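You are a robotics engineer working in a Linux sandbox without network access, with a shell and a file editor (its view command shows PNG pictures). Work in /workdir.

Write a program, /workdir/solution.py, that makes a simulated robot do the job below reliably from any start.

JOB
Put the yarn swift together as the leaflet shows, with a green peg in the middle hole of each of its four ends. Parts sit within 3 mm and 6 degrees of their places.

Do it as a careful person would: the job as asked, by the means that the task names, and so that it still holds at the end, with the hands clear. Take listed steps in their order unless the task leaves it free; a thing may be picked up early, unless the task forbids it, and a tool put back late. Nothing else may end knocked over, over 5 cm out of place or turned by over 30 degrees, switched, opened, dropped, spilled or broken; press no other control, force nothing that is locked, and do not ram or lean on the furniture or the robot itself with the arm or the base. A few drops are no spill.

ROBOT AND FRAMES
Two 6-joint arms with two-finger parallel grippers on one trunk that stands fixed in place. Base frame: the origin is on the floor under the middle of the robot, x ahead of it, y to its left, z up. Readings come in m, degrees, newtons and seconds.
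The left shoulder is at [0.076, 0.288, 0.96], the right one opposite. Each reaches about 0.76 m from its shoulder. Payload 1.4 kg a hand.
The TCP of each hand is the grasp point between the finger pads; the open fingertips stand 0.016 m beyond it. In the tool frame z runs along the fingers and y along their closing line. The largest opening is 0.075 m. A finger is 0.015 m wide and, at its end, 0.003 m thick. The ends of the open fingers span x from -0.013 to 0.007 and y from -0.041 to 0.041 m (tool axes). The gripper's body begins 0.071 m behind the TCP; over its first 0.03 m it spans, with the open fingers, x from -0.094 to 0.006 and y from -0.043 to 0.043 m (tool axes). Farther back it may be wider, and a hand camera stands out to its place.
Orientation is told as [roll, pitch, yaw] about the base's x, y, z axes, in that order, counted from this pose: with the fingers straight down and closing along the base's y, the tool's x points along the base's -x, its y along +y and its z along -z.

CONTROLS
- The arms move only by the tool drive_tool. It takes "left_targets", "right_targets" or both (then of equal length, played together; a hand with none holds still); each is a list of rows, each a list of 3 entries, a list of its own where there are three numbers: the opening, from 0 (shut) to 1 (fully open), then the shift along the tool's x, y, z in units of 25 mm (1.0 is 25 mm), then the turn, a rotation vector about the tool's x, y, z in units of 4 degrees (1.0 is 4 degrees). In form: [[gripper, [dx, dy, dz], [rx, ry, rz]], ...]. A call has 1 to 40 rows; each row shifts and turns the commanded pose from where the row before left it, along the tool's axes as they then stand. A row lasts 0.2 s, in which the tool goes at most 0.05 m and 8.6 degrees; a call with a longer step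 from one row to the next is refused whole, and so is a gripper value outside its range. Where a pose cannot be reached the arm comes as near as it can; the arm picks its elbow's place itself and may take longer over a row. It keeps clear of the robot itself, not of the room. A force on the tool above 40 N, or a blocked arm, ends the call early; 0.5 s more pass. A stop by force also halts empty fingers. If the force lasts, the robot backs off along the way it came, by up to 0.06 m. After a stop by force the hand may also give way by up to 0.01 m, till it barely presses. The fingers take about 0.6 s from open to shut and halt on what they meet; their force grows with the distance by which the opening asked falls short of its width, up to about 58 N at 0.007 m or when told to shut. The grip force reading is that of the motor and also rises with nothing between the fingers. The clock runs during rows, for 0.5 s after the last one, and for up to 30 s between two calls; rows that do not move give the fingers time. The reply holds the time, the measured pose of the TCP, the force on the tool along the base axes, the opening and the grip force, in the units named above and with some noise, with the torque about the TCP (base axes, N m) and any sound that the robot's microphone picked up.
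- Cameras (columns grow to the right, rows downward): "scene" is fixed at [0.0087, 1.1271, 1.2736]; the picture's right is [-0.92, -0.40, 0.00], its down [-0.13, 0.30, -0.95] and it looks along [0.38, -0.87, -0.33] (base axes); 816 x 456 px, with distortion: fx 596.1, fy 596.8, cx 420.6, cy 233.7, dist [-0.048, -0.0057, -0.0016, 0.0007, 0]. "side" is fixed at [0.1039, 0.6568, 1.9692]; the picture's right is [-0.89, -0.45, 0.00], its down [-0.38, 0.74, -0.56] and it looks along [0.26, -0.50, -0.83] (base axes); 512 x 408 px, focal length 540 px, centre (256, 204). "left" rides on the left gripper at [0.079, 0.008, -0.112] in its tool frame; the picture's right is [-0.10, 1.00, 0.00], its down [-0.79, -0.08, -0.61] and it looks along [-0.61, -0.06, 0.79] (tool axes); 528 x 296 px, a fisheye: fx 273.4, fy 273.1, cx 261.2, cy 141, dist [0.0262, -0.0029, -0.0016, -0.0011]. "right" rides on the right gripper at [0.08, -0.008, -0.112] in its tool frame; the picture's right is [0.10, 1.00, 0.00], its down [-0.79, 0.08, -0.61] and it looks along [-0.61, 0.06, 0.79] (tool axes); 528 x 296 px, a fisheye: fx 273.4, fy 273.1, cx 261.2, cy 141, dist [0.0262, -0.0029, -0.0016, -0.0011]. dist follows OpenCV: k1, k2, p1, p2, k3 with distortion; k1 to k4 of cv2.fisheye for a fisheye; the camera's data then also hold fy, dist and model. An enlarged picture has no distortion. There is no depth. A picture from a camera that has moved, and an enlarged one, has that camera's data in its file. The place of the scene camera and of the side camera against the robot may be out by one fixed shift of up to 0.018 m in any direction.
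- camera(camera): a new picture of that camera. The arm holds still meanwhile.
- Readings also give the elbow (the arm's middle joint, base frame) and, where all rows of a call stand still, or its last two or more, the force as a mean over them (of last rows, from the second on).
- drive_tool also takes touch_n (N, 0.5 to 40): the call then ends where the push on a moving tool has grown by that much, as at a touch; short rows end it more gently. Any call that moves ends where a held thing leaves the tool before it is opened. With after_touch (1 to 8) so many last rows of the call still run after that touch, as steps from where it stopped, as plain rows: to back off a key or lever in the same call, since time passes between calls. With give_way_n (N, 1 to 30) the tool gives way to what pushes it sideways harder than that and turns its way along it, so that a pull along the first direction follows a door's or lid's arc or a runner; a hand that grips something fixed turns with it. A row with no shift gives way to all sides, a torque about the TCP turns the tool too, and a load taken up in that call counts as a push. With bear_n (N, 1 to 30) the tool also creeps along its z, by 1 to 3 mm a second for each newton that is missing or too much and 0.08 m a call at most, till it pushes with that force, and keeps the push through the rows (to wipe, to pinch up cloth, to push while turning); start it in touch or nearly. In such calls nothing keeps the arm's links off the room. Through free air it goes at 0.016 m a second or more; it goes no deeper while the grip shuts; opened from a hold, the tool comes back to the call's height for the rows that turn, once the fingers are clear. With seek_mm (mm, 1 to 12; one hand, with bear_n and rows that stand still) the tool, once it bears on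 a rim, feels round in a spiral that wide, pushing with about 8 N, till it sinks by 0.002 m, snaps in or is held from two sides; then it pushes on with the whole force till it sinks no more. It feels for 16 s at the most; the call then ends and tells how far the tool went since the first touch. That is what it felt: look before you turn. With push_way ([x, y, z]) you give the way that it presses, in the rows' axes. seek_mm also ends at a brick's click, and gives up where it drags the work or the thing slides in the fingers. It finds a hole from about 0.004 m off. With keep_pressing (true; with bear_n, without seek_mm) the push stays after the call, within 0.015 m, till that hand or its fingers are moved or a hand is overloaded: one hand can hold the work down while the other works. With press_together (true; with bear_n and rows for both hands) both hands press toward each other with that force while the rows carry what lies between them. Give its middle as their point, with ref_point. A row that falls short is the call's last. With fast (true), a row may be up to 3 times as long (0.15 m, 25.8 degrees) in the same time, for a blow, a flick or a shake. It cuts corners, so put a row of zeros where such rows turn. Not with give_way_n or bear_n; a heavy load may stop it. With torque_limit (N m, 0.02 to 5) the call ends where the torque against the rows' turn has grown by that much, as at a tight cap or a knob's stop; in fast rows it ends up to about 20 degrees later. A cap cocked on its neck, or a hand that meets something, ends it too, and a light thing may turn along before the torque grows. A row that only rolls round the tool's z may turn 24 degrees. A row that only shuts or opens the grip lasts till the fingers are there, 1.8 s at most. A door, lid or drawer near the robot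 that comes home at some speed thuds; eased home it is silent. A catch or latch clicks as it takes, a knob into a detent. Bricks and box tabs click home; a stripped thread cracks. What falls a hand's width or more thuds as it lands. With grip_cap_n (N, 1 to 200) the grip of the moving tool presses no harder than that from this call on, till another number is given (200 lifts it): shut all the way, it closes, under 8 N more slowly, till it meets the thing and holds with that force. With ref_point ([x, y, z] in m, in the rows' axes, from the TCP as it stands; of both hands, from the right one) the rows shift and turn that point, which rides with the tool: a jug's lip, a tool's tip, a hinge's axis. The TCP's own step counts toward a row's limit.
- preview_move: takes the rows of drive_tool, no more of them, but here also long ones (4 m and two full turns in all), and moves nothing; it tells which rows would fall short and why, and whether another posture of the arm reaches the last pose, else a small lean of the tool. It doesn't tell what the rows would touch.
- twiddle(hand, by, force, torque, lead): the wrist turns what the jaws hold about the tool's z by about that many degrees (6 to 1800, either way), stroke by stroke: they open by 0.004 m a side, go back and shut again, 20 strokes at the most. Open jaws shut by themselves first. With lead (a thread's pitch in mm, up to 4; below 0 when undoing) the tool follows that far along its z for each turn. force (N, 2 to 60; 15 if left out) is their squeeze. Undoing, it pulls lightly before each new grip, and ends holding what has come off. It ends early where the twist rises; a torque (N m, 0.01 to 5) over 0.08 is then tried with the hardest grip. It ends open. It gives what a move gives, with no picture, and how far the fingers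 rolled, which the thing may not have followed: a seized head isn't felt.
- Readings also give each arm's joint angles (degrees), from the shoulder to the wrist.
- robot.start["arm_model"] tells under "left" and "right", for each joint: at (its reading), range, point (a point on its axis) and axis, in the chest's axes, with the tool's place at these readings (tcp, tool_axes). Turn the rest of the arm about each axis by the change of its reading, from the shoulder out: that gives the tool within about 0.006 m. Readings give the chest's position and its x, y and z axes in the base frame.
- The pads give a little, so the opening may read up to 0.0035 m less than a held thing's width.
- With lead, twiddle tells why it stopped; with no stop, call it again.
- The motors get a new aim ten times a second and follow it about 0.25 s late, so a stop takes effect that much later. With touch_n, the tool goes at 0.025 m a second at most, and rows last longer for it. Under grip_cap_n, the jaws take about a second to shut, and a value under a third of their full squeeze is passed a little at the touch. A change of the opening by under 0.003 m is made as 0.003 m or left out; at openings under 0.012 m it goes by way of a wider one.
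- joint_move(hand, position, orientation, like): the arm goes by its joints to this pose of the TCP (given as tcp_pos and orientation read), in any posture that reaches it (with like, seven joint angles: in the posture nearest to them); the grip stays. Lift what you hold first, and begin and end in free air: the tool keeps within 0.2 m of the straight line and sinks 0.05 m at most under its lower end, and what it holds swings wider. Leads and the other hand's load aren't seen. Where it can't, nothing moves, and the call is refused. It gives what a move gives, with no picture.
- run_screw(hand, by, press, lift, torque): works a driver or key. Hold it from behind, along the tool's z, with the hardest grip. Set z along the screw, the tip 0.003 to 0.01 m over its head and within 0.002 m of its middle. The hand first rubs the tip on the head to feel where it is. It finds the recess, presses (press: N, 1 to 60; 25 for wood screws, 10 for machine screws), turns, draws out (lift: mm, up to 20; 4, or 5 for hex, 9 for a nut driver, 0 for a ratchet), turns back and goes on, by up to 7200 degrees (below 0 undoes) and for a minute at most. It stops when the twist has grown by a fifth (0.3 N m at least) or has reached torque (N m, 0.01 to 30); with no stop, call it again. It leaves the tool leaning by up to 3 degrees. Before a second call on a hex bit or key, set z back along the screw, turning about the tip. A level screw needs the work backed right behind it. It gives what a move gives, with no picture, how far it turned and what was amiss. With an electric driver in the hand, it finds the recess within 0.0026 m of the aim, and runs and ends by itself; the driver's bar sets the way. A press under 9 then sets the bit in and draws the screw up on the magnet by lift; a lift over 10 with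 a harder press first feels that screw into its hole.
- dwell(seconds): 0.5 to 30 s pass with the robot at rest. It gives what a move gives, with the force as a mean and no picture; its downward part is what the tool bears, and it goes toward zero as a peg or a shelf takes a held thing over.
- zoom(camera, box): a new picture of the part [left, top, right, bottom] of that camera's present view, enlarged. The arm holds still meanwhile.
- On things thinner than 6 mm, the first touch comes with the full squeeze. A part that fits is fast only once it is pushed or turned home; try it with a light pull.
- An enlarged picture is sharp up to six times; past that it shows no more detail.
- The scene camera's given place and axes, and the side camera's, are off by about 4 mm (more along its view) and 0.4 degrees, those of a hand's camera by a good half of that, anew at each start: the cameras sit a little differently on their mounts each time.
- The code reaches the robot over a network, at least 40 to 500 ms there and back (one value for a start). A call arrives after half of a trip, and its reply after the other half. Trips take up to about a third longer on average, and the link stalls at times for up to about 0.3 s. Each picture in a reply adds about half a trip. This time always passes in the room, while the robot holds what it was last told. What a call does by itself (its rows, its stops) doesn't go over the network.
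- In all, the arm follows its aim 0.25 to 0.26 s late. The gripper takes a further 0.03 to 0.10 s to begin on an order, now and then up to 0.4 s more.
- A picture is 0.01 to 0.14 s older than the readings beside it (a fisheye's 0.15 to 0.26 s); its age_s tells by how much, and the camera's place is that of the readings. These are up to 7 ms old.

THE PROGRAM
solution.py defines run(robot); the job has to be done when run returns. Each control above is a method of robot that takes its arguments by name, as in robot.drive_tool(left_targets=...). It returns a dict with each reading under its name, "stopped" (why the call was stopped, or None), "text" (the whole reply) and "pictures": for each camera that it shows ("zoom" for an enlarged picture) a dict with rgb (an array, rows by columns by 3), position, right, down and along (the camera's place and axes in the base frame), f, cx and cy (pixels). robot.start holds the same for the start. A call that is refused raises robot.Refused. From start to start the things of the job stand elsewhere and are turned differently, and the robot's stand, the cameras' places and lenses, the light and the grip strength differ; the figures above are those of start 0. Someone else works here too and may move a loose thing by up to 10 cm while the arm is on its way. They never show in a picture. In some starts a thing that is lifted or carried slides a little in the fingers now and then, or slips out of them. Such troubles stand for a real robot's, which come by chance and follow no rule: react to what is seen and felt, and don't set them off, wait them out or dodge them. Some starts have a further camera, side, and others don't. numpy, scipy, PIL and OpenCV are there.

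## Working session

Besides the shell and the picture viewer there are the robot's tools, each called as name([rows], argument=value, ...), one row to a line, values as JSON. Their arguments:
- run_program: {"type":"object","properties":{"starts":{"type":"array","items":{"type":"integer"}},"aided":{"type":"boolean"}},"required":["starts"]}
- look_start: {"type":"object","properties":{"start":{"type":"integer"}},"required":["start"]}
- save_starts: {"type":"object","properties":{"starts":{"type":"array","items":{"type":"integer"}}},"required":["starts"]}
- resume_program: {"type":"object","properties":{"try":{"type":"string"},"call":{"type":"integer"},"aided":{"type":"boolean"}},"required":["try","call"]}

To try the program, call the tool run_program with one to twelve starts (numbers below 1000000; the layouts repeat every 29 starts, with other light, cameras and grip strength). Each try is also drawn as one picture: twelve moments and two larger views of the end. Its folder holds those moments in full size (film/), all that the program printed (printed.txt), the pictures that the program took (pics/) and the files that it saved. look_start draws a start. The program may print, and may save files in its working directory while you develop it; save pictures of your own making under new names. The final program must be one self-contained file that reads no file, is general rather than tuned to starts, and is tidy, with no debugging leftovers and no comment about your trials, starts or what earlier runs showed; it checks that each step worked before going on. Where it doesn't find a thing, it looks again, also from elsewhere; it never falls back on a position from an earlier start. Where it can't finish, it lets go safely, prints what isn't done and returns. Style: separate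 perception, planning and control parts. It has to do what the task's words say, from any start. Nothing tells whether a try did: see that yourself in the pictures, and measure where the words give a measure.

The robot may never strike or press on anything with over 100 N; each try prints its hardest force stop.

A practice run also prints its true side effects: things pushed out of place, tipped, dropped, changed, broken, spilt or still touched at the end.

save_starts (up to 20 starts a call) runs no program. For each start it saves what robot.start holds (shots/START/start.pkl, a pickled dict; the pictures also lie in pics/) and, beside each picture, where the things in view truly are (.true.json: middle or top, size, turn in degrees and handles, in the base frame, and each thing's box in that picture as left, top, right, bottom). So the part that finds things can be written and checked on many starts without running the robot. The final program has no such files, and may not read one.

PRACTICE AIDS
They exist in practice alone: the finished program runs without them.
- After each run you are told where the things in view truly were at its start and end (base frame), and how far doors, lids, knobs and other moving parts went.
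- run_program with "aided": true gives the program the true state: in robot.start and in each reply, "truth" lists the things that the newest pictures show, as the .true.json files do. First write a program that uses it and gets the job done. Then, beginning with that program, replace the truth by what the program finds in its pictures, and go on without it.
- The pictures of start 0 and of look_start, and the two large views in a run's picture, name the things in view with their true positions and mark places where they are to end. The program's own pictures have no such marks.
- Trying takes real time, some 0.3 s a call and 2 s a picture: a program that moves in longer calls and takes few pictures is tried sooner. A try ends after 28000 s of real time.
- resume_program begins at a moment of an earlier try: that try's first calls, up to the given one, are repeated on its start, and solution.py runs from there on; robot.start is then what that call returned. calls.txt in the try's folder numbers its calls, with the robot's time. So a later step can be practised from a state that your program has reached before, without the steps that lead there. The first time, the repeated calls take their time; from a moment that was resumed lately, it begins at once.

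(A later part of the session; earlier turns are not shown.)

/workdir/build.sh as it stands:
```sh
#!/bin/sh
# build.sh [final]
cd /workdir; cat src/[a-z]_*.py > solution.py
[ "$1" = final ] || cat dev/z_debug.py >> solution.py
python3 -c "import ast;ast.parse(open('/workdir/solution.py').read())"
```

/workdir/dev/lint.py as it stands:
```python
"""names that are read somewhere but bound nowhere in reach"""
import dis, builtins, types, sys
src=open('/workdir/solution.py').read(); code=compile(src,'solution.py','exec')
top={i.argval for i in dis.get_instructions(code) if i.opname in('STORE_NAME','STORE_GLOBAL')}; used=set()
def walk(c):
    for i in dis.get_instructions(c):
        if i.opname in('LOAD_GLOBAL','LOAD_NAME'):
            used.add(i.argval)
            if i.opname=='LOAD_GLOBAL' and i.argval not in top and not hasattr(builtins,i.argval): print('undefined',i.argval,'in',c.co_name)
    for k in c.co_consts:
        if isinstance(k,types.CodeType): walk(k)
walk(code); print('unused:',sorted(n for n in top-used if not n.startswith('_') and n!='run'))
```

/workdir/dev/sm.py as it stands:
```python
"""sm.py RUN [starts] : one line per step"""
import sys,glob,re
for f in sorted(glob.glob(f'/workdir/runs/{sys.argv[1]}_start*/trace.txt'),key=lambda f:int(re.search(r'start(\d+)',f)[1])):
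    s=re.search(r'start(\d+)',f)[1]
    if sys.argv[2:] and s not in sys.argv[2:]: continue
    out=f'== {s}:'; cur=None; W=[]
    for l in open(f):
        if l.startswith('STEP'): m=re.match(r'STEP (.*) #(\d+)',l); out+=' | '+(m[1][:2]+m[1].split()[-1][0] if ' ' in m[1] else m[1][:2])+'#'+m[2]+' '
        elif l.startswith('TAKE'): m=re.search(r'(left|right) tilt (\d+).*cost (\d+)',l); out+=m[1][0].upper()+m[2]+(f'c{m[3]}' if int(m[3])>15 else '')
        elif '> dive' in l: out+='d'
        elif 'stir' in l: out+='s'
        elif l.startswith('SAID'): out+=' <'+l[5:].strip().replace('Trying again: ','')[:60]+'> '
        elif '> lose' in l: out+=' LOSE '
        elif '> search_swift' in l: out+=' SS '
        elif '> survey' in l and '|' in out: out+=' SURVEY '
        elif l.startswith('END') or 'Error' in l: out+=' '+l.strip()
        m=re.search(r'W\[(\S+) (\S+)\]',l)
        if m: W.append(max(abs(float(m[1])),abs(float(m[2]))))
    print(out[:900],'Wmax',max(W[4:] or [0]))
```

```bash
cd /workdir && f=$(ls -d runs/* | tail -1); echo $f; grep -v -E "nudge|  out|  wait" $f/trace.txt | sed -E 's/ r p[0-9].*W\[[^]]*\]//; s/ t0.0 above.*//' | tr '\n' ' ' | sed 's/X [0-9]* sunk/\n&/g; s/  */ /g' | cut -c1-900
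```

```text
runs/039_start16
 #1 h115.0 m[-2.6 -2.6] l0.5 #3 h50.8 m[3.4 1.5] l0.6 #5 h24.1 m[0.1 0.8] l0.2 #7 h19.3 m[-1.6 -0.0] l0.2 #9 h21.3 m[-0.7 -0.1] l0.3 > dive [0.0 0.0] #11 h13.3 m[0.0 -0.3] l0.2 #13 h9.2 m[0.0 -0.3] l0.2 X 13 threaded b345,14 a0/-90/0 a0/0/0 p0/-43/0 p10/-50/0 p0/-44/0 p0/-43/0 > sink press 4 #16 h-0.0 m[0.3 -0.0] l0.3 
X 16 sunk b345,14 a0/-90/0 a0/0/0 p0/-43/0 p0/-50/0 p0/-44/0 p0/-43/0 #19 h2.9 m[-0.5 -0.0] l0.1 #22 h96.1 m[-8.4 -0.6] l1.1 #24 h33.0 m[-0.2 -0.3] l0.4 #26 h18.4 m[-2.6 -0.5] l0.3 #28 h24.8 m[2.4 0.2] l0.3 #30 h19.4 m[0.3 0.8] l0.1 > dive [0.0 0.0] #32 h16.2 m[0.4 -0.6] l0.2 #34 h15.7 m[0.0 -0.3] l0.1 #36 h15.5 m[0.1 -0.1] l0.2 stir 2.5 #39 h9.2 m[-0.2 0.1] l0.3 X 39 threaded b345,14 a0/-90/0 a0/0/0 p0/-43/0 p10/-50/1 p0/-44/0 p0/-42/0 > sink press 4 #42 h-0.0 m[0.2 0.1] l0.5 
X 42 sunk b345,14 a0/-90/0 a0/1/0 p0/-42/0 p0/-43/0 p0/-49/0 p0/-44/0 #45 h7.3 m[-0.4 0.0] l0.2 #48 h97.7 m[-6.7 2.6] l1.0 #50 h34.0 m[-0.4 1.1] l0.5 #52 h19.4 m[0.0 -0.1] l0.1 > dive [0.0 0.0] #54 h16.0 m[0.3 -0.5] l0.2 #56 h13.8 m[0.2 -0.2] l0.2 #58 h12.1 m[-0.2 0.1] l0.3 #60 h9.9 m[-0.0 0.3] l0.2 X 60 threaded b345,14 a0/-90/0 a0/0/0 p0/-43/0 p10/-50/0 p0/-44/0 p0/-42/0 > sink press 4 #63 h0.0 m[0.1 0.2] l0.6 
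X 63 sunk b345,14 a0/-90/0 a0/0/0 p0/-42/0 p0/-43/0 p0/-49/0 p0/-44/0 #66 h9.3 m[-0.4 -0.0] l0.3 #69 h96.0 m[-2.6 2.7] l0.9 #71 h39.8 m[0.1 1.0] l0.3 #73 h23.4 m[1.6 -0.1] l0.2 #75 h19.8 m[-1.2 -0.4] l0.5 #77 h21.2 m[-1.1 -0.8] l0.3 #79 h22.6 m[0.6 0.8] l0.1 > dive [0.0 0.0] #81 h15.9 m[0.4 -0.0] l0.1 #83 h15.8 m[0.4 -0.0] l0.2 stir 2.5 #86 h6.7 m[-0.4 -0.0] l0.5 X 86 threaded b345,14 a0/-90/0 a0/0/0 p0/-42/0 p0/-43/0 p7/-50/1 p0/-44/0 > sink press 4 #89 h-0.0 m[0.1 -0.1] l0.2 
X 89 sunk b345,14 a0/-90/0 a0/0/0 p0/-42/0 p0/-43/0 p0/-50/0 p0/-44/0 #92 h3.6 m[-0.4 -0.0] l0.3 #95 h99.3 m[-1.0 -0.1] l0.7 #97 h41.2 m[-0.2 0.7] l0.2 #99 h22.0 m[-0.0 -0.0] l0.3 > dive [0.0 0.0] #101 h13.1 m[0.1 -0.0] l0.3 #103 h8.2 m[0.1 0.0] l0.3 X 103 threaded b345,14 a0/-90/0 a0/0/0 p0/-43/0 p8/-50/0 p0/-44/0 p0/-42/0 > sink press 4 #106 h0.0 m[0.3 0.0] l0.4 
X 106 sunk b345,14 a0/-90/0 a0/1/0 p0/-42/0 p0/-43/0 p0/-50/0 p0/-44/0 #109 h6.9 m[-0.4 0.1] l0.4 #112 h99.9 m[-2.0 -2.7] l0.6 #114 h39.9 m[1.0 -2.6] l0.1 #116 h23.0 m[0.4 -0.6] l0.1 > dive [0.0 0.0] #118 h12.7 m[0.2 -0.0] l0.2 #120 h7.9 m[-0.1 0.2] l0.1 X 120 threaded b345,14 a0/-90/0 a0/0/0 p0/-42/0 p0/-43/0 p8/-50/0 p0/-44/0 > sink press 4 #123 h0.0 m[0.4 -0.1] l0.8 
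X 123 sunk b345,14 a0/-90/0 a0/1/0 p0/-42/0 p0/-43/0 p0/-50/1 p0/-44/0 #126 h6.7 m[-0.2 0.2] l0.2 #129 h94.9 m[-7.9 -6.0] l1.5 #131 h34.5 m[-0.6 -2.5] l0.3 #133 h22.5 m[0.7 0.3] l0.0 > dive [0.0 0.0] #135 h14.0 m[0.2 0.0] l0.2 #137 h9.8 m[0.3 -0.0] l0.2 X 137 threaded b345,14 a0/-90/0 a0/1/0 p0/-42/0 p0/-43/0 p10/-49/0 p0/-44/0 > sink press 4 #140 h-0.1 m[0.3 -0.2] l0.4 
X 140 sunk b345,14 a0/-89/0 a0/1/0 p0/-42/0 p0/-43/0 p0/-49/0 p0/-44/0 #143 h3.9 m[-0.4 -0.1] l0.2 #146 h90.2 m[-11.6 -0.4] l1.6 #148 h36.8 m[1.4 -1.3] l0.1 #150 h21.8 m[-0.0 -0.7] l0.2 > dive [0.0 0.0] #152 h14.0 m[-0.0 -0.1] l0.2 #154 h10.6 m[0.1 0.0] l0.2 X 154 threaded b345,14 a0/-90/0 a0/0/0 p0/-42/0 p0/-43/0 p11/-50/0 p0/-44/0 > sink press 4 #157 h-0.0 m[0.3 -0.0] l0.2 
X 157 sunk b345,14 a0/-90/0 a0/0/0 p0/-42/0 p0/-43/0 p0/-50/0 p0/-44/0 #160 h3.1 m[-0.5 -0.1] l0.2 #163 h94.1 m[-10.3 -0.0] l1.5 #165 h37.8 m[0.6 1.3] l0.2 #167 h21.0 m[-1.4 1.6] l0.1 #169 h21.9 m[1.1 0.0] l0.2 #171 h20.4 m[-1.5 -0.3] l0.1 #173 h22.5 m[1.4 -0.1] l0.3 #175 h18.1 m[-1.3 -0.3] l0.5 #177 h21.2 m[-0.2 -1.0] l0.1 > dive [0.0 0.0] #179 h16.9 m[2.7 -0.9] l0.5 #181 h29.6 m[5.0 -0.6] l0.7 #183 h19.5 m[0.5 1.1] l0.2 #185 h19.0 m[-1.5 -0.2] l0.4 #187 h23.0 m[0.1 -0.3] l0.2 > dive [0.0 0.0] #189 h15.9 m[0.5 -0.0] l0.3 #191 h15.7 m[0.5 -0.0] l0.5 stir 2.5 #194 h11.9 m[0.3 -0.1] l0.3 #196 h10.4 m[0.1 -0.2] l0.3 X 196 threaded b345,14 a0/-90/0 a0/1/0 p0/-41/0 p0/-43/0 p10/-50/0 p0/-44/0 > sink press 4 #199 h-0.1 m[0.5 0.0] l0.5 
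X 199 sunk b345,14 a0/-89/0 a0/1/0 p0/-41/0 p0/-43/0 p0/-50/0 p0/-43/0 #202 h2.4 m[-0.6 -0.0] l0.3 #205 h102.9 m[-1.5 0.8] l0.8 #207 h43.0 m[0.7 1.1] l0.3 #209 h21.0 m[-0.4 1.0] l0.1 #211 h17.8 m[-1.9 0.0] l0.3 #213 h23.9 m[1.0 -0.5] l0.1 #215 h20.9 m[-0.4 -0.8] l0.1 > dive [0.0 0.0] #217 h15.8 m[0.0 -0.5] l0.3 #219 h15.7 m[0.0 -0.5] l0.3 stir 2.5 #222 h8.5 m[-0.2 0.2] l0.4 X 222 threaded b345,14 a0/-89/0 a0/0/0 p0/-41/0 p0/-43/0 p9/-50/1 p0/-44/0 > sink press 4 #225 h-0.0 m[0.4 0.0] l0.5 
X 225 sunk b345,14 a0/-89/0 a0/1/0 p0/-41/0 p0/-43/0 p0/-50/0 p0/-44/0 #228 h4.5 m[-0.4 -0.0] l0.1 SAID The yarn swift is together. END real 1215s cpu 25s calls 230 
```

```bash
cd /workdir && ./build.sh && python3 dev/lint.py
```

```text
unused: []
```

run_program(starts=[14,34,40,42,17,18,29,31,35,38,39,41], aided=true)

```text
start 14: the program ran to its end; ended at 1325 s after 968 calls; force stops 0; side effects: none; picture: runs/040_start14/film.png
truly, at the start (base frame, m): swift base middle [0.497, 0.041, 0.77], turned -12.0 degrees; dark cross foot middle [0.495, 0.349, 0.763], turned 2.0 degrees; bearing disc middle [0.669, -0.235, 0.752], turned -48.0 degrees; swift arm middle [0.492, 0.429, 0.763], turned 2.0 degrees; swift arm middle [0.489, 0.509, 0.763], turned 2.0 degrees; green yarn peg middle [0.41, -0.138, 0.798], turned -92.0 degrees; green yarn peg middle [0.407, -0.238, 0.798], turned -92.0 degrees; green yarn peg middle [0.51, -0.141, 0.798], turned -92.0 degrees; green yarn peg middle [0.507, -0.241, 0.798], turned -92.0 degrees; swift peg board middle [0.508, -0.201, 0.752], turned -92.0 degrees; swift bar board middle [0.492, 0.429, 0.747], turned -88.0 degrees; closet door middle [0.377, -0.616, 1.056], slid to 0.88 (shut 0.0, open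 0.88)
truly, at the end (base frame, m): swift base middle [0.448, 0.071, 0.77], turned 5.0 degrees; dark cross foot middle [0.448, 0.071, 0.749], turned -85.0 degrees; bearing disc middle [0.448, 0.071, 0.764], turned -21.0 degrees; swift arm middle [0.448, 0.071, 0.779], turned -9.0 degrees; swift arm middle [0.448, 0.071, 0.779], turned -99.0 degrees; green yarn peg middle [0.552, 0.054, 0.822], turned -81.0 degrees; green yarn peg middle [0.556, 0.034, 0.748], turned 68.0 degrees; green yarn peg middle [0.466, 0.175, 0.822], turned -132.0 degrees; green yarn peg middle [0.549, -0.265, 0.762], turned -131.0 degrees; closet door middle [0.377, -0.616, 1.056], slid to 0.88 (shut 0.0, open 0.88); swift bar board middle [0.492, 0.429, 0.747], turned -88.0 degrees; swift peg board middle [0.506, -0.201, 0.752], turned -92.0 degrees
truly, parts that move: closet door slides from 0 (shut) to 880 (open) mm: 880 at the start, 880 to 880 on the way, 880 at the end
Trying again: the right hand was stopped (stopped in row 5 (right hand): the held thing left the tool; the commanded pose is now the measured one).
Trying again: the hand did not come to rest over the first peg's place.
Trying again: the hand did not come to rest over the first peg's place.
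Trying again: the hand did not come to rest over the first peg's place.
Trying again: the hand did not come to rest over the first peg's place.
Trying again: the hand did not come to rest over the first peg's place.
Trying again: the hand did not get to the fourth peg.
Trying again: the hand did not come to rest over the first peg's place.
Trying again: the hand did not get to the fourth peg.
Trying again: the hand did not get to the fourth peg.
Trying again: the hand did not get to the fourth peg.
Trying again: the hand did not get to the fourth peg.
Trying again: the hand did not get to the fourth peg.
Not finished: the first peg does not sit in its place.

start 34: the program ran to its end; ended at 1229 s after 908 calls; force stops 0; side effects: none; picture: runs/040_start34/film.png
truly, at the start (base frame, m): swift base middle [0.483, -0.217, 0.77], turned -175.0 degrees; dark cross foot middle [0.481, 0.141, 0.763], turned -7.0 degrees; bearing disc middle [0.761, -0.443, 0.746], turned 76.0 degrees; swift arm middle [0.491, 0.221, 0.763], turned -7.0 degrees; swift arm middle [0.5, 0.3, 0.763], turned -7.0 degrees; green yarn peg middle [0.396, -0.332, 0.798], turned -93.0 degrees; green yarn peg middle [0.39, -0.432, 0.798], turned -93.0 degrees; green yarn peg middle [0.496, -0.337, 0.798], turned -93.0 degrees; green yarn peg middle [0.49, -0.437, 0.798], turned -93.0 degrees; swift peg board middle [0.493, -0.397, 0.752], turned -93.0 degrees; swift bar board middle [0.491, 0.221, 0.747], turned -97.0 degrees
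truly, at the end (base frame, m): swift base middle [0.433, -0.059, 0.77], turned -165.0 degrees; dark cross foot middle [0.433, -0.06, 0.749], turned -75.0 degrees; bearing disc middle [0.433, -0.06, 0.764], turned 150.0 degrees; swift arm middle [0.433, -0.059, 0.779], turned 14.0 degrees; swift arm middle [0.433, -0.059, 0.779], turned -75.0 degrees; green yarn peg middle [0.406, 0.043, 0.822], turned -52.0 degrees; green yarn peg middle [0.388, -0.434, 0.798], turned -147.0 degrees; green yarn peg middle [0.535, -0.033, 0.822], turned -58.0 degrees; green yarn peg middle [0.489, -0.438, 0.798], turned -92.0 degrees; swift peg board middle [0.49, -0.398, 0.752], turned -93.0 degrees; swift bar board middle [0.491, 0.221, 0.747], turned -97.0 degrees
truly, parts that move: closet door slides from 0 (shut) to 880 (open) mm: 880 at the start, 880 to 880 on the way, 880 at the end
Trying again: the left hand was stopped (stopped in row 1 (left hand): the held thing left the tool; the commanded pose is now the measured one).
Trying again: the hand did not come to rest over the fourth peg's place.
Trying again: the hand did not come to rest over the fourth peg's place.
Trying again: the hand did not get to the second peg.
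Trying again: the hand did not get to the second peg.
Trying again: the hand did not get to the second peg.
Trying again: the hand did not get to the second peg.
Trying again: the hand did not get to the second peg.
Trying again: the hand did not get to the second peg.
Trying again: the hand did not get to the second peg.
Trying again: the hand did not get to the second peg.
Trying again: the hand did not get to the second peg.
Trying again: the hand did not get to the second peg.
Not finished: the fourth peg does not sit in its place.

start 40: the program ran to its end; ended at 1418 s after 860 calls; force stops 0; side effects: none; picture: runs/040_start40/film.png
truly, at the start (base frame, m): swift base middle [0.575, -0.043, 0.77], turned -118.0 degrees; dark cross foot middle [0.569, 0.204, 0.763], turned 4.0 degrees; bearing disc middle [0.775, -0.391, 0.746], turned 41.0 degrees; swift arm middle [0.563, 0.283, 0.763], turned 4.0 degrees; swift arm middle [0.558, 0.363, 0.763], turned 4.0 degrees; green yarn peg middle [0.442, -0.311, 0.798], turned -92.0 degrees; green yarn peg middle [0.439, -0.411, 0.798], turned -92.0 degrees; green yarn peg middle [0.542, -0.315, 0.798], turned -92.0 degrees; green yarn peg middle [0.539, -0.415, 0.798], turned -92.0 degrees; closet door middle [0.427, -0.766, 1.056], slid to 0.88 (shut 0.0, open 0.88); swift bar board middle [0.563, 0.283, 0.747], turned -86.0 degrees; swift peg board middle [0.54, -0.375, 0.752], turned -92.0 degrees
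truly, at the end (base frame, m): swift base middle [0.5, -0.037, 0.77], turned -165.0 degrees; dark cross foot middle [0.5, -0.037, 0.749], turned -75.0 degrees; bearing disc middle [0.501, -0.037, 0.764], turned 105.0 degrees; swift arm middle [0.501, -0.037, 0.779], turned 16.0 degrees; swift arm middle [0.501, -0.037, 0.779], turned -74.0 degrees; green yarn peg middle [0.472, 0.064, 0.822], turned -45.0 degrees; green yarn peg middle [0.437, -0.411, 0.798], turned -90.0 degrees; green yarn peg middle [0.602, -0.008, 0.822], turned -38.0 degrees; green yarn peg middle [0.538, -0.414, 0.798], turned -92.0 degrees; swift peg board middle [0.539, -0.374, 0.752], turned -92.0 degrees; swift bar board middle [0.563, 0.283, 0.747], turned -86.0 degrees
truly, parts that move: closet door slides from 0 (shut) to 880 (open) mm: 880 at the start, 880 to 880 on the way, 880 at the end
Trying again: the hand did not get to the second peg.
Trying again: the hand did not get to the second peg.
Trying again: the hand did not get to the second peg.
Trying again: the hand did not get to the second peg.
Trying again: the hand did not get to the second peg.
Trying again: the hand did not get to the second peg.
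Trying again: the hand did not get to the second peg.
Trying again: the hand did not get to the second peg.
Trying again: the hand did not get to the second peg.
Trying again: the hand did not get to the second peg.
Trying again: the hand did not get to the second peg.
Trying again: the hand did not get to the second peg.
Not finished: the first peg does not sit in its place.

start 42: the program ran to its end; ended at 637 s after 484 calls; force stops 0; side effects: none; picture: runs/040_start42/film.png
truly, at the start (base frame, m): swift base middle [0.446, 0.01, 0.77], turned 0.0 degrees; dark cross foot middle [0.488, 0.238, 0.763], turned 2.0 degrees; bearing disc middle [0.609, -0.168, 0.749], turned -88.0 degrees; swift arm middle [0.469, 0.337, 0.763], turned -173.0 degrees; swift arm middle [0.483, 0.398, 0.763], turned 2.0 degrees; green yarn peg middle [0.417, -0.242, 0.798], turned -93.0 degrees; green yarn peg middle [0.412, -0.342, 0.798], turned -93.0 degrees; green yarn peg middle [0.517, -0.247, 0.798], turned -93.0 degrees; green yarn peg middle [0.512, -0.347, 0.798], turned -93.0 degrees; swift peg board middle [0.514, -0.307, 0.752], turned -93.0 degrees; swift bar board middle [0.486, 0.318, 0.747], turned -88.0 degrees
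truly, at the end (base frame, m): swift base middle [0.445, 0.011, 0.77], turned 0.0 degrees; dark cross foot middle [0.445, 0.011, 0.749], turned -90.0 degrees; bearing disc middle [0.445, 0.011, 0.764], turned -58.0 degrees; swift arm middle [0.446, 0.011, 0.779], turned -180.0 degrees; swift arm middle [0.445, 0.012, 0.779], turned -90.0 degrees; green yarn peg middle [0.445, 0.117, 0.822], turned -57.0 degrees; green yarn peg middle [0.551, 0.011, 0.822], turned -52.0 degrees; green yarn peg middle [0.341, 0.011, 0.822], turned -55.0 degrees; green yarn peg middle [0.446, -0.093, 0.822], turned -64.0 degrees; swift bar board middle [0.486, 0.318, 0.747], turned -89.0 degrees; swift peg board middle [0.512, -0.308, 0.752], turned -93.0 degrees; closet door middle [0.377, -0.716, 1.056], slid to 0.88 (shut 0.0, open 0.88)
truly, parts that move: closet door slides from 0 (shut) to 880 (open) mm: 880 at the start, 880 to 880 on the way, 880 at the end
Trying again: the left hand was stopped (stopped in row 7 (left hand): the held thing left the tool; the commanded pose is now the measured one).
Trying again: the hand did not get to the third peg.
The yarn swift is together.

start 17: the program ran to its end; ended at 651 s after 350 calls; force stops 0; side effects: none; picture: runs/040_start17/film.png
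truly, at the start (base frame, m): swift base middle [0.598, 0.077, 0.77], turned -75.0 degrees; dark cross foot middle [0.528, 0.355, 0.763], turned 14.0 degrees; bearing disc middle [0.655, -0.209, 0.752], turned 101.0 degrees; swift arm middle [0.508, 0.433, 0.763], turned 14.0 degrees; swift arm middle [0.488, 0.51, 0.763], turned 14.0 degrees; green yarn peg middle [0.396, -0.145, 0.798], turned -93.0 degrees; green yarn peg middle [0.39, -0.245, 0.798], turned -93.0 degrees; green yarn peg middle [0.496, -0.151, 0.798], turned -93.0 degrees; green yarn peg middle [0.49, -0.251, 0.798], turned -93.0 degrees; closet door middle [0.377, -0.616, 1.056], slid to 0.88 (shut 0.0, open 0.88); swift bar board middle [0.508, 0.433, 0.747], turned -76.0 degrees; swift peg board middle [0.492, -0.211, 0.752], turned -93.0 degrees
truly, at the end (base frame, m): swift base middle [0.448, 0.061, 0.77], turned 0.0 degrees; dark cross foot middle [0.448, 0.061, 0.749], turned -90.0 degrees; bearing disc middle [0.448, 0.061, 0.764], turned 147.0 degrees; swift arm middle [0.448, 0.062, 0.779], turned 1.0 degrees; swift arm middle [0.448, 0.062, 0.779], turned -89.0 degrees; green yarn peg middle [0.447, 0.167, 0.822], turned -53.0 degrees; green yarn peg middle [0.553, 0.063, 0.822], turned -110.0 degrees; green yarn peg middle [0.343, 0.06, 0.822], turned -58.0 degrees; green yarn peg middle [0.45, -0.043, 0.822], turned -76.0 degrees; closet door middle [0.377, -0.616, 1.056], slid to 0.88 (shut 0.0, open 0.88); swift bar board middle [0.508, 0.433, 0.747], turned -76.0 degrees; swift peg board middle [0.49, -0.211, 0.752], turned -94.0 degrees
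truly, parts that move: closet door slides from 0 (shut) to 880 (open) mm: 880 at the start, 880 to 880 on the way, 880 at the end
The yarn swift is together.

start 18: the program ran to its end; ended at 544 s after 362 calls; force stops 0; side effects: none; picture: runs/040_start18/film.png
truly, at the start (base frame, m): swift base middle [0.512, 0.088, 0.77], turned 123.0 degrees; dark cross foot middle [0.465, 0.332, 0.763], turned 4.0 degrees; bearing disc middle [0.548, -0.249, 0.752], turned 4.0 degrees; swift arm middle [0.459, 0.412, 0.763], turned 4.0 degrees; swift arm middle [0.454, 0.491, 0.763], turned 4.0 degrees; green yarn peg middle [0.373, -0.153, 0.798], turned -96.0 degrees; green yarn peg middle [0.362, -0.252, 0.798], turned -96.0 degrees; green yarn peg middle [0.473, -0.164, 0.798], turned -96.0 degrees; green yarn peg middle [0.462, -0.263, 0.798], turned -96.0 degrees; closet door middle [0.327, -0.616, 1.056], slid to 0.88 (shut 0.0, open 0.88); swift bar board middle [0.459, 0.412, 0.747], turned -86.0 degrees; swift peg board middle [0.466, -0.223, 0.752], turned -96.0 degrees
truly, at the end (base frame, m): swift base middle [0.403, 0.048, 0.77], turned 120.0 degrees; dark cross foot middle [0.402, 0.048, 0.749], turned 30.0 degrees; bearing disc middle [0.403, 0.049, 0.764], turned 33.0 degrees; swift arm middle [0.403, 0.048, 0.779], turned -60.0 degrees; swift arm middle [0.403, 0.048, 0.779], turned 31.0 degrees; green yarn peg middle [0.493, 0.102, 0.822], turned -56.0 degrees; green yarn peg middle [0.457, -0.042, 0.822], turned -77.0 degrees; green yarn peg middle [0.35, 0.139, 0.822], turned -53.0 degrees; green yarn peg middle [0.313, -0.005, 0.822], turned -52.0 degrees; closet door middle [0.327, -0.616, 1.056], slid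 to 0.88 (shut 0.0, open 0.88); swift bar board middle [0.459, 0.412, 0.747], turned -86.0 degrees; swift peg board middle [0.466, -0.224, 0.752], turned -96.0 degrees
truly, parts that move: closet door slides from 0 (shut) to 880 (open) mm: 880 at the start, 880 to 880 on the way, 880 at the end
The yarn swift is together.

start 29: the program ran to its end; ended at 1116 s after 773 calls; force stops 0; side effects: none; picture: runs/040_start29/film.png
truly, at the start (base frame, m): swift base middle [0.494, -0.008, 0.77], turned -12.0 degrees; dark cross foot middle [0.486, 0.196, 0.763], turned -14.0 degrees; bearing disc middle [0.653, -0.287, 0.752], turned -36.0 degrees; swift arm middle [0.505, 0.273, 0.763], turned -14.0 degrees; swift arm middle [0.524, 0.351, 0.763], turned -14.0 degrees; green yarn peg middle [0.411, -0.324, 0.798], turned -84.0 degrees; green yarn peg middle [0.421, -0.423, 0.798], turned -84.0 degrees; green yarn peg middle [0.51, -0.313, 0.798], turned -84.0 degrees; green yarn peg middle [0.521, -0.412, 0.798], turned -84.0 degrees; closet door middle [0.377, -0.766, 1.056], slid to 0.88 (shut 0.0, open 0.88); swift bar board middle [0.505, 0.273, 0.747], turned -104.0 degrees; swift peg board middle [0.516, -0.373, 0.752], turned -84.0 degrees
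truly, at the end (base frame, m): swift base middle [0.45, -0.025, 0.77], turned 0.0 degrees; dark cross foot middle [0.45, -0.025, 0.749], turned -90.0 degrees; bearing disc middle [0.451, -0.025, 0.764], turned 26.0 degrees; swift arm middle [0.451, -0.025, 0.779], turned 0.0 degrees; swift arm middle [0.451, -0.026, 0.779], turned -90.0 degrees; green yarn peg middle [0.346, -0.026, 0.822], turned -33.0 degrees; green yarn peg middle [0.426, -0.426, 0.798], turned -139.0 degrees; green yarn peg middle [0.45, 0.079, 0.822], turned -43.0 degrees; green yarn peg middle [0.556, -0.024, 0.822], turned -37.0 degrees; swift peg board middle [0.52, -0.374, 0.752], turned -83.0 degrees; swift bar board middle [0.505, 0.273, 0.747], turned -104.0 degrees
truly, parts that move: closet door slides from 0 (shut) to 880 (open) mm: 880 at the start, 880 to 880 on the way, 880 at the end
Trying again: the hand did not get to the third peg.
Trying again: the hand did not get to the third peg.
Trying again: the hand did not get to the third peg.
Trying again: the hand did not get to the third peg.
Trying again: the hand did not get to the third peg.
Trying again: the hand did not get to the third peg.
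Trying again: the hand did not get to the third peg.
Trying again: the hand did not get to the third peg.
Trying again: the hand did not get to the third peg.
Trying again: the hand did not get to the third peg.
Trying again: the hand did not get to the third peg.
Trying again: the hand did not get to the third peg.
Not finished: the second peg does not sit in its place.

start 31: the program ran to its end; ended at 764 s after 433 calls; force stops 0; side effects: none; picture: runs/040_start31/film.png
truly, at the start (base frame, m): swift base middle [0.541, 0.052, 0.77], turned 13.0 degrees; dark cross foot middle [0.491, 0.337, 0.763], turned 1.0 degrees; bearing disc middle [0.57, -0.18, 0.752], turned 65.0 degrees; swift arm middle [0.49, 0.417, 0.763], turned 1.0 degrees; swift arm middle [0.488, 0.497, 0.763], turned 1.0 degrees; green yarn peg middle [0.402, -0.13, 0.798], turned -91.0 degrees; green yarn peg middle [0.4, -0.23, 0.798], turned -91.0 degrees; green yarn peg middle [0.502, -0.132, 0.798], turned -91.0 degrees; green yarn peg middle [0.5, -0.232, 0.798], turned -91.0 degrees; closet door middle [0.377, -0.616, 1.056], slid to 0.88 (shut 0.0, open 0.88); swift bar board middle [0.49, 0.417, 0.747], turned -89.0 degrees; swift peg board middle [0.501, -0.192, 0.752], turned -91.0 degrees
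truly, at the end (base frame, m): swift base middle [0.439, 0.097, 0.77], turned -13.0 degrees; dark cross foot middle [0.439, 0.097, 0.749], turned -103.0 degrees; bearing disc middle [0.576, -0.178, 0.752], turned 76.0 degrees; swift arm middle [0.49, 0.417, 0.763], turned 1.0 degrees; swift arm middle [0.488, 0.497, 0.763], turned 1.0 degrees; green yarn peg middle [0.32, -0.119, 0.798], turned -66.0 degrees; green yarn peg middle [0.341, -0.217, 0.798], turned -92.0 degrees; green yarn peg middle [0.405, -0.096, 0.807], turned 1.0 degrees; green yarn peg middle [0.439, -0.196, 0.798], turned -67.0 degrees; closet door middle [0.377, -0.616, 1.056], slid to 0.88 (shut 0.0, open 0.88); swift peg board middle [0.43, -0.156, 0.752], turned -78.0 degrees; swift bar board middle [0.49, 0.418, 0.747], turned -89.0 degrees
truly, parts that move: closet door slides from 0 (shut) to 880 (open) mm: 880 at the start, 880 to 880 on the way, 880 at the end
Trying again: the swift is not where it was.
Trying again: the swift is not where it was.
Trying again: the swift is not where it was.
Trying again: the swift is not where it was.
Trying again: the swift is not where it was.
Trying again: the swift is not where it was.
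Trying again: the hand did not come to rest over the disc's place.
Trying again: the swift is not where it was.
Trying again: the swift is not where it was.
Trying again: the hand did not come to rest over the disc's place.
Trying again: the hand did not come to rest over the disc's place.
Trying again: the hand did not come to rest over the disc's place.
Not finished: the disc does not sit in its place.

start 35: the program ran to its end; ended at 524 s after 383 calls; force stops 0; side effects: swift peg is still touched; picture: runs/040_start35/film.png
truly, at the start (base frame, m): swift base middle [0.49, 0.051, 0.77], turned -37.0 degrees; dark cross foot middle [0.444, 0.331, 0.763], turned -11.0 degrees; bearing disc middle [0.582, -0.154, 0.752], turned -4.0 degrees; swift arm middle [0.458, 0.409, 0.763], turned -11.0 degrees; swift arm middle [0.473, 0.488, 0.763], turned -11.0 degrees; green yarn peg middle [0.344, -0.16, 0.798], turned -90.0 degrees; green yarn peg middle [0.345, -0.26, 0.798], turned -90.0 degrees; green yarn peg middle [0.444, -0.159, 0.798], turned -90.0 degrees; green yarn peg middle [0.445, -0.259, 0.798], turned -90.0 degrees; closet door middle [0.327, -0.616, 1.056], slid to 0.88 (shut 0.0, open 0.88); swift bar board middle [0.458, 0.409, 0.747], turned -101.0 degrees; swift peg board middle [0.445, -0.219, 0.752], turned -90.0 degrees
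truly, at the end (base frame, m): swift base middle [0.402, 0.044, 0.77], turned -58.0 degrees; dark cross foot middle [0.402, 0.044, 0.749], turned 32.0 degrees; bearing disc middle [0.402, 0.044, 0.764], turned 89.0 degrees; swift arm middle [0.402, 0.044, 0.779], turned -58.0 degrees; swift arm middle [0.338, -0.134, 0.759], turned 8.0 degrees; green yarn peg middle [0.414, -0.175, 0.868], turned -89.0 degrees; green yarn peg middle [0.344, -0.26, 0.798], turned -89.0 degrees; green yarn peg middle [0.347, 0.134, 0.822], turned -42.0 degrees; green yarn peg middle [0.444, -0.259, 0.798], turned -89.0 degrees; swift peg board middle [0.444, -0.219, 0.752], turned -90.0 degrees; closet door middle [0.327, -0.616, 1.056], slid to 0.88 (shut 0.0, open 0.88)
truly, parts that move: closet door slides from 0 (shut) to 880 (open) mm: 880 at the start, 880 to 880 on the way, 880 at the end
Not finished: the second peg would not go in.
The hands are not parked: the left hand was stopped (stopped in row 6 (left hand): the arm was blocked; the commanded pose is now the measured one).

start 38: the program crashed; ended at 645 s after 419 calls; force stops 0; side effects: none; picture: runs/040_start38/film.png
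truly, at the start (base frame, m): swift base middle [0.408, -0.045, 0.77], turned 162.0 degrees; dark cross foot middle [0.454, 0.302, 0.763], turned 2.0 degrees; bearing disc middle [0.612, -0.124, 0.749], turned -95.0 degrees; swift arm middle [0.452, 0.382, 0.763], turned 2.0 degrees; swift arm middle [0.449, 0.462, 0.763], turned 2.0 degrees; green yarn peg middle [0.378, -0.213, 0.798], turned -88.0 degrees; green yarn peg middle [0.38, -0.313, 0.798], turned -88.0 degrees; green yarn peg middle [0.478, -0.21, 0.798], turned -88.0 degrees; green yarn peg middle [0.48, -0.31, 0.798], turned -88.0 degrees; closet door middle [0.327, -0.666, 1.056], slid to 0.88 (shut 0.0, open 0.88); swift bar board middle [0.452, 0.382, 0.747], turned -88.0 degrees; swift peg board middle [0.479, -0.27, 0.752], turned -88.0 degrees
truly, at the end (base frame, m): swift base middle [0.42, 0.017, 0.77], turned 104.0 degrees; dark cross foot middle [0.42, 0.017, 0.749], turned 15.0 degrees; bearing disc middle [0.421, 0.017, 0.764], turned -49.0 degrees; swift arm middle [0.42, 0.017, 0.779], turned -74.0 degrees; swift arm middle [0.42, 0.017, 0.779], turned 15.0 degrees; green yarn peg middle [0.391, 0.118, 0.822], turned -58.0 degrees; green yarn peg middle [0.45, -0.084, 0.822], turned -54.0 degrees; green yarn peg middle [0.522, 0.045, 0.822], turned -69.0 degrees; green yarn peg middle [0.319, -0.01, 0.822], turned -53.0 degrees; swift bar board middle [0.452, 0.382, 0.747], turned -88.0 degrees; swift peg board middle [0.477, -0.271, 0.752], turned -88.0 degrees
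truly, parts that move: closet door slides from 0 (shut) to 880 (open) mm: 880 at the start, 880 to 880 on the way, 880 at the end
Trying again: the hand did not come to rest over the second peg's place.
Trying again: the first peg is not where it was.
Traceback (most recent call last):
  File "solution.py", line 2339, in run
    try: _run(wrapped)
         ~~~~^^^^^^^^^
  File "solution.py", line 2238, in run
    builder.build()
    ~~~~~~~~~~~~~^^
  File "solution.py", line 2218, in build
    self.inspect(steps)
    ~~~~~~~~~~~~^^^^^^^
  File "solution.py", line 2144, in inspect
    for seen in itertools.islice(self.views_of_swift(unsure=[step.name for step in steps]), 3):
                ~~~~~~~~~~~~~~~~^^^^^^^^^^^^^^^^^^^^^^^^^^^^^^^^^^^^^^^^^^^^^^^^^^^^^^^^^^^^^^
  File "solution.py", line 1774, in views_of_swift
    seen = self.look(unsure=unsure, swift_lost=swift_lost, far=True)
  File "solution.py", line 2283, in outer
    out = inner(self, *a, **k)
  File "solution.py", line 1726, in look
    guess = scene.expected(name)
  File "solution.py", line 900, in expected
    item = self.things[name]
           ~~~~~~~~~~~^^^^^^
KeyError: 'first peg'

start 39: the program ran to its end; ended at 90 s after 41 calls; force stops 0; side effects: none; picture: runs/040_start39/film.png
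truly, at the start (base frame, m): swift base middle [0.35, -0.062, 0.77], turned -98.0 degrees; dark cross foot middle [0.388, 0.149, 0.763], turned 1.0 degrees; bearing disc middle [0.538, -0.352, 0.752], turned 51.0 degrees; swift arm middle [0.387, 0.229, 0.763], turned 1.0 degrees; swift arm middle [0.386, 0.309, 0.763], turned 1.0 degrees; green yarn peg middle [0.32, -0.353, 0.798], turned -85.0 degrees; green yarn peg middle [0.329, -0.452, 0.798], turned -85.0 degrees; green yarn peg middle [0.419, -0.344, 0.798], turned -85.0 degrees; green yarn peg middle [0.428, -0.444, 0.798], turned -85.0 degrees; swift peg board middle [0.425, -0.404, 0.752], turned -85.0 degrees; swift bar board middle [0.387, 0.229, 0.747], turned -89.0 degrees
truly, at the end (base frame, m): 
Not finished: the disc is out of reach.

start 41: the program ran to its end; ended at 1206 s after 778 calls; force stops 0; side effects: none; picture: runs/040_start41/film.png
truly, at the start (base frame, m): swift base middle [0.438, 0.037, 0.77], turned 10.0 degrees; dark cross foot middle [0.436, 0.238, 0.763], turned 0.0 degrees; bearing disc middle [0.606, -0.195, 0.752], turned 154.0 degrees; swift arm middle [0.435, 0.318, 0.763], turned 0.0 degrees; swift arm middle [0.435, 0.398, 0.763], turned 0.0 degrees; green yarn peg middle [0.355, -0.27, 0.798], turned -85.0 degrees; green yarn peg middle [0.363, -0.369, 0.798], turned -85.0 degrees; green yarn peg middle [0.455, -0.262, 0.798], turned -85.0 degrees; green yarn peg middle [0.462, -0.361, 0.798], turned -85.0 degrees; swift peg board middle [0.459, -0.321, 0.752], turned -85.0 degrees; swift bar board middle [0.435, 0.318, 0.747], turned -90.0 degrees
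truly, at the end (base frame, m): swift base middle [0.439, 0.037, 0.77], turned 10.0 degrees; dark cross foot middle [0.439, 0.037, 0.749], turned -80.0 degrees; bearing disc middle [0.439, 0.037, 0.764], turned -150.0 degrees; swift arm middle [0.439, 0.037, 0.779], turned 9.0 degrees; swift arm middle [0.439, 0.037, 0.779], turned -80.0 degrees; green yarn peg middle [0.422, 0.141, 0.822], turned -96.0 degrees; green yarn peg middle [0.304, -0.354, 0.758], turned -110.0 degrees; green yarn peg middle [0.543, 0.054, 0.822], turned -16.0 degrees; green yarn peg middle [0.335, 0.021, 0.822], turned -31.0 degrees; swift bar board middle [0.435, 0.318, 0.747], turned -90.0 degrees; swift peg board middle [0.458, -0.321, 0.752], turned -85.0 degrees; closet door middle [0.327, -0.716, 1.056], slid to 0.88 (shut 0.0, open 0.88)
truly, parts that move: closet door slides from 0 (shut) to 880 (open) mm: 880 at the start, 880 to 880 on the way, 880 at the end
Trying again: the hand did not get to the third peg.
Trying again: the hand did not get to the third peg.
Trying again: the hand did not get to the third peg.
Trying again: the hand did not get to the third peg.
Trying again: the hand did not get to the third peg.
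Trying again: the hand did not get to the third peg.
Trying again: the hand did not get to the third peg.
Trying again: the hand did not get to the third peg.
Trying again: the hand did not get to the third peg.
Trying again: the hand did not get to the third peg.
Trying again: the hand did not get to the third peg.
Trying again: the hand did not get to the third peg.
Not finished: the fourth peg does not sit in its place.
```

```bash
cd /workdir; python3 dev/sm.py 040; grep -c "meet the other" runs/040*/trace.txt | tr '\n' ' '
```

```text
== 14: | ba#18 L15 | crf#37 L25d | di#64 R42 <the right hand was stopped (stopped in row 5 (right hand): t>  LOSE L15c19d | loa#113 L15dss | upa#146 L15d | fop#176 L35 | sep#285 R42 | thp#326 R20d | fip#365 R35 <the hand did not come to rest over the first peg's place.>  <the hand did not come to rest over the first peg's place.>  <the hand did not come to rest over the first peg's place.>  <the hand did not come to rest over the first peg's place.>  <the hand did not come to rest over the first peg's place.>  <the hand did not get to the fourth peg.>  <the hand did not come to rest over the first peg's place.>  <the hand did not get to the fourth peg.>  <the hand did not get to the fourth peg.>  <the hand did not get to the fourth peg.>  <the hand did not get to the fourth peg.>  <the hand did not get to the fourth peg.>  <Not finished: the first peg does not sit in its place.>  END rea Wmax 6.0
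== 17: | ba#15 L35c16 | crf#35 L15d | di#63 R28c49d | loa#100 L15d | upa#139 L15d | fop#169 L35 | sep#212 R20 | fip#253 R42d | thp#301 R20d <The yarn swift is together.>  END real 1042s cpu 73s calls 350 Wmax 6.0
== 18: | ba#12 L15 | crf#31 L15d | di#64 R15c21d | loa#119 L15d | upa#145 L15d | sep#171 L28 | fop#216 R28 | thp#252 R20d | fip#295 R20dd <The yarn swift is together.>  END real 1006s cpu 78s calls 362 Wmax 4.0
== 29: | ba#15 L15 | crf#35 L15d | di#65 R28c60d | loa#94 L15d | upa#129 L25d | thp#161 R28 | fop#199 R20 | fip#235 R35d | sep#280 R20 <the hand did not get to the third peg.>  <the hand did not get to the third peg.>  <the hand did not get to the third peg.>  <the hand did not get to the third peg.>  <the hand did not get to the third peg.>  <the hand did not get to the third peg.>  <the hand did not get to the third peg.>  <the hand did not get to the third peg.>  <the hand did not get to the third peg.>  <the hand did not get to the third peg.>  <the hand did not get to the third peg.>  <the hand did not get to the third peg.>  <Not finished: the second peg does not sit in its place.>  END real 1572s cpu 122s calls 773 Wmax 5.0
== 31: | ba#12 L25 | crf#31 L15ds | di#67 R22c29 <the swift is not where it was.>  SS  <the swift is not where it was.>  SS  <the swift is not where it was.>  SS  <the swift is not where it was.>  SS  <the swift is not where it was.>  SS  <the swift is not where it was.>  SS  <the hand did not come to rest over the disc's place.>  <the swift is not where it was.>  SS  <the swift is not where it was.>  SS  <the hand did not come to rest over the disc's place.>  <the hand did not come to rest over the disc's place.>  <the hand did not come to rest over the disc's place.>  <Not finished: the disc does not sit in its place.>  END real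 1091s cpu 83s calls 433 Wmax 31.0
== 34: | ba#21 R15 | crf#40 L15d | di#75  LOSE  LOSE  LOSE R47c40R15c20d | loa#180 L25dd | upa#232 L15 <the left hand was stopped (stopped in row 1 (left hand): the>  LOSE L15d | fip#277 R20 | sep#322 R28 | fop#371 R20 <the hand did not come to rest over the fourth peg's place.>  <the hand did not come to rest over the fourth peg's place.>  <the hand did not get to the second peg.>  <the hand did not get to the second peg.>  <the hand did not get to the second peg.>  <the hand did not get to the second peg.>  <the hand did not get to the second peg.>  <the hand did not get to the second peg.>  <the hand did not get to the second peg.>  <the hand did not get to the second peg.>  <the hand did not get to the second peg.>  <the hand did not get to the second peg.>  <Not finished: the fourth peg does not sit in its place.>  END real 1769s cpu 142s calls 908 Wmax 10.0
== 35: | ba#12 L15 | crf#38 L25d | di#65 R28c33ds | loa#107 L15d | upa#141 L15d | fop#167 R28 | sep#207 L28 <Not finished: the second peg would not go in.>  <The hands are not parked: the left hand was stopped (stopped>  END real 1017s cpu 71s calls 383 Wmax 5.0
== 38: | ba#15 L15 | crf#35 L15d | di#69 R28c42ds | loa#103 L15dd | upa#141 L15ds | thp#176 R28 | fip#212 R42 | fop#267 R20dd | sep#312 R20 <the hand did not come to rest over the second peg's place.>  LOSE  <the first peg is not where it was.>  KeyError: 'first peg' END real 1222s cpu 94s calls 419 Wmax 3.0
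== 39: | ba#12  | crf#12 L15d | di#40  <Not finished: the disc is out of reach.>  END real 128s cpu 25s calls 41 Wmax 3.0
== 40: | ba#21 R25 | crf#42 L25d | di#73  LOSE  LOSE  LOSE R47c47R22c22d | loa#180 L25d | upa#209 L25ds | thp#244 R42 | sep#296 R28 | fip#329 R20 <the hand did not get to the second peg.>  <the hand did not get to the second peg.>  <the hand did not get to the second peg.>  <the hand did not get to the second peg.>  <the hand did not get to the second peg.>  <the hand did not get to the second peg.>  <the hand did not get to the second peg.>  <the hand did not get to the second peg.>  <the hand did not get to the second peg.>  <the hand did not get to the second peg.>  <the hand did not get to the second peg.>  <the hand did not get to the second peg.>  <Not finished: the first peg does not sit in its place.>  END real 1780s cpu 140s calls 860 Wmax 5.0
== 41: | ba#12  | crf#12 L15d | di#39 R28c22d | loa#78 L15ds | upa#111 L15dss | sep#151 R42 | thp#193 R35 | fip#238 R28dd | fop#295 R20 <the hand did not get to the third peg.>  <the hand did not get to the third peg.>  <the hand did not get to the third peg.>  <the hand did not get to the third peg.>  <the hand did not get to the third peg.>  <the hand did not get to the third peg.>  <the hand did not get to the third peg.>  <the hand did not get to the third peg.>  <the hand did not get to the third peg.>  <the hand did not get to the third peg.>  <the hand did not get to the third peg.>  <the hand did not get to the third peg.>  <Not finished: the fourth peg does not sit in its place.>  END real 1759s cpu 122s calls 778 Wmax 3.0
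== 42: | ba#12  | crf#12 L15dd | di#55 R28c22d | loa#84 L15dds | upa#139 L25 <the left hand was stopped (stopped in row 7 (left hand): the>  LOSE L25d | thp#180 R35 | sep#218 R20 | fop#252 R35ddddsd | fip#348 R20 <the hand did not get to the third peg.> ddddd <The yarn swift is together.>  END real 1200s cpu 89s calls 484 Wmax 5.0
runs/040_start14/trace.txt:61 runs/040_start17/trace.txt:0 runs/040_start18/trace.txt:0 runs/040_start29/trace.txt:0 runs/040_start31/trace.txt:0 runs/040_start34/trace.txt:66 runs/040_start35/trace.txt:0 runs/040_start38/trace.txt:6 runs/040_start39/trace.txt:0 runs/040_start40/trace.txt:0 runs/040_start41/trace.txt:0 runs/040_start42/trace.txt:0 
```

```bash
cd /workdir && for s in 29 40 41; do echo "== $s"; awk '/> steady/{n++} n==('$([ $s = 40 ] && echo 1 || echo 2)')' runs/040_start$s/trace.txt | cut -c1-170 | head -16; done
```

```text
== 29
   > steady third peg Transfer(arm=<<run_path>.ArmModel object at 0x7f597b263230>, grip=Grip(tool=array([[-0.93969262,  0.        ,  0.34202014,  0.        ],
       [ 0.        ,  1.        ,  0.        ,  0.        ],
       [-0.34202014,  0.        , -0.93969262,  0.05174518],
       [ 0.        ,  0.        ,  0.        ,  1.        ]]), width=0.0158, opening=0.04, depth=0.05, cost=0.25, fine=True), spin=225, seat_spin=225, cost=np.float64(0.2
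     jaw 40 -> 39.7
  #293 l p199 p399 p499 ft88 lo99 up99 ba89 W[-1 -2]
     nudge err[1.9 3.3 1.8] lag[1.3 0.3 -0.9] F[2 -2 0] w39.7
  #295 l p399 up99 W[0 -1]
   !! 296 left hand out of reach, approached as far as the arm can: row 1 (row 1: joint 6 at its end (1 is at the shoulder); short by 0.004 m and 4.0 degrees)
     nudge err[0.6 1.6 1.3] lag[-0.5 -4.1 -2.6] F[-0 0 0] w39.7
  #297 l p399 up99 W[-0 -1]
   !! 298 left hand out of reach, approached as far as the arm can: row 1 (row 1: joint 6 at its end (1 is at the shoulder); short by 0.003 m and 2.0 degrees)
     nudge err[1.0 2.7 -1.3] lag[-1.0 -6.7 -4.1] F[1 -1 0] w39.7
  #299 l p399 up99 W[0 -0]
   !! 300 left hand out of reach, approached as far as the arm can: row 1 (row 1: joint 6 at its end (1 is at the shoulder); short by 0.003 m and 1.0 degrees)
     nudge err[1.5 3.3 -2.0] lag[-1.9 -10.5 -3.2] F[-1 1 -1] w39.7
== 40
   > steady second peg Transfer(arm=<<run_path>.ArmModel object at 0x7f4baee9b230>, grip=Grip(tool=array([[-0.93969262,  0.        ,  0.34202014,  0.        ],
       [ 0.        ,  1.        ,  0.        ,  0.        ],
       [-0.34202014,  0.        , -0.93969262,  0.05174518],
       [ 0.        ,  0.        ,  0.        ,  1.        ]]), width=0.0158, opening=0.04, depth=0.05, cost=0.25, fine=True), spin=225, seat_spin=225, cost=np.float64(0.1
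     jaw 40 -> 40.3
  #342 l p296 p399 lo99 up97 ba92 ft79 W[-1 1]
   !! 343 left hand out of reach, approached as far as the arm can: row 29 (row 29: joint 4, 6 at its end (1 is at the shoulder); short by 0.001 m and 4.0 degrees)
     nudge err[14.8 -9.9 1.7] lag[0.3 -1.4 0.5] F[-0 -1 -1] w40.3
  #345 l p295 p390 lo99 up99 W[-2 1]
     nudge err[6.8 8.2 -2.8] lag[-15.0 8.6 -2.4] F[0 -1 -1] w40.3
  #347 l p298 p399 lo99 up99 W[-1 1]
   !! 348 left hand out of reach, approached as far as the arm can: row 2 (row 2: joint 4, 6 at its end (1 is at the shoulder); short by 0.006 m and 1.0 degrees)
     nudge err[3.9 8.5 -3.5] lag[-22.7 0.4 -0.6] F[1 -2 -0] w40.3
  #349 l p298 lo99 up99 W[-1 1]
     nudge err[1.5 5.3 -0.9] lag[-24.0 -8.3 2.1] F[-0 0 -0] w40.3
  #351 l p297 lo99 up99 W[-2 -0]
== 41
   > steady third peg Transfer(arm=<<run_path>.ArmModel object at 0x7f913689f230>, grip=Grip(tool=array([[-0.93969262,  0.        ,  0.34202014,  0.        ],
       [ 0.        ,  1.        ,  0.        ,  0.        ],
       [-0.34202014,  0.        , -0.93969262,  0.05174518],
       [ 0.        ,  0.        ,  0.        ,  1.        ]]), width=0.0158, opening=0.04, depth=0.05, cost=0.25, fine=True), spin=225, seat_spin=225, cost=np.float64(0.2
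     jaw 40 -> 39.6
  #308 l ba94 p199 p299 p399 ft90 lo99 up98 W[0 -0]
     nudge err[4.6 5.4 1.1] lag[3.3 -1.3 0.9] F[0 -1 -1] w39.6
  #310 l p399 up99 W[-1 1]
   !! 311 left hand out of reach, approached as far as the arm can: row 1 (row 1: joint 6 at its end (1 is at the shoulder); short by 0.004 m and 2.0 degrees)
     nudge err[5.5 3.9 1.1] lag[-1.3 -6.7 0.2] F[1 0 1] w39.6
  #312 l p399 up99 W[-1 1]
   !! 313 left hand out of reach, approached as far as the arm can: row 1 (row 1: joint 6 at its end (1 is at the shoulder); short by 0.006 m and 3.0 degrees)
     nudge err[5.0 4.5 0.5] lag[-6.8 -10.6 -0.5] F[2 -1 -0] w39.6
  #314 l p399 up99 W[-1 1]
   !! 315 left hand out of reach, approached as far as the arm can: row 2 (row 2: joint 6 at its end (1 is at the shoulder); short by 0.005 m and 1.0 degrees)
     nudge err[3.4 4.0 4.3] lag[-12.3 -15.3 -0.5] F[3 0 -1] w39.6
```

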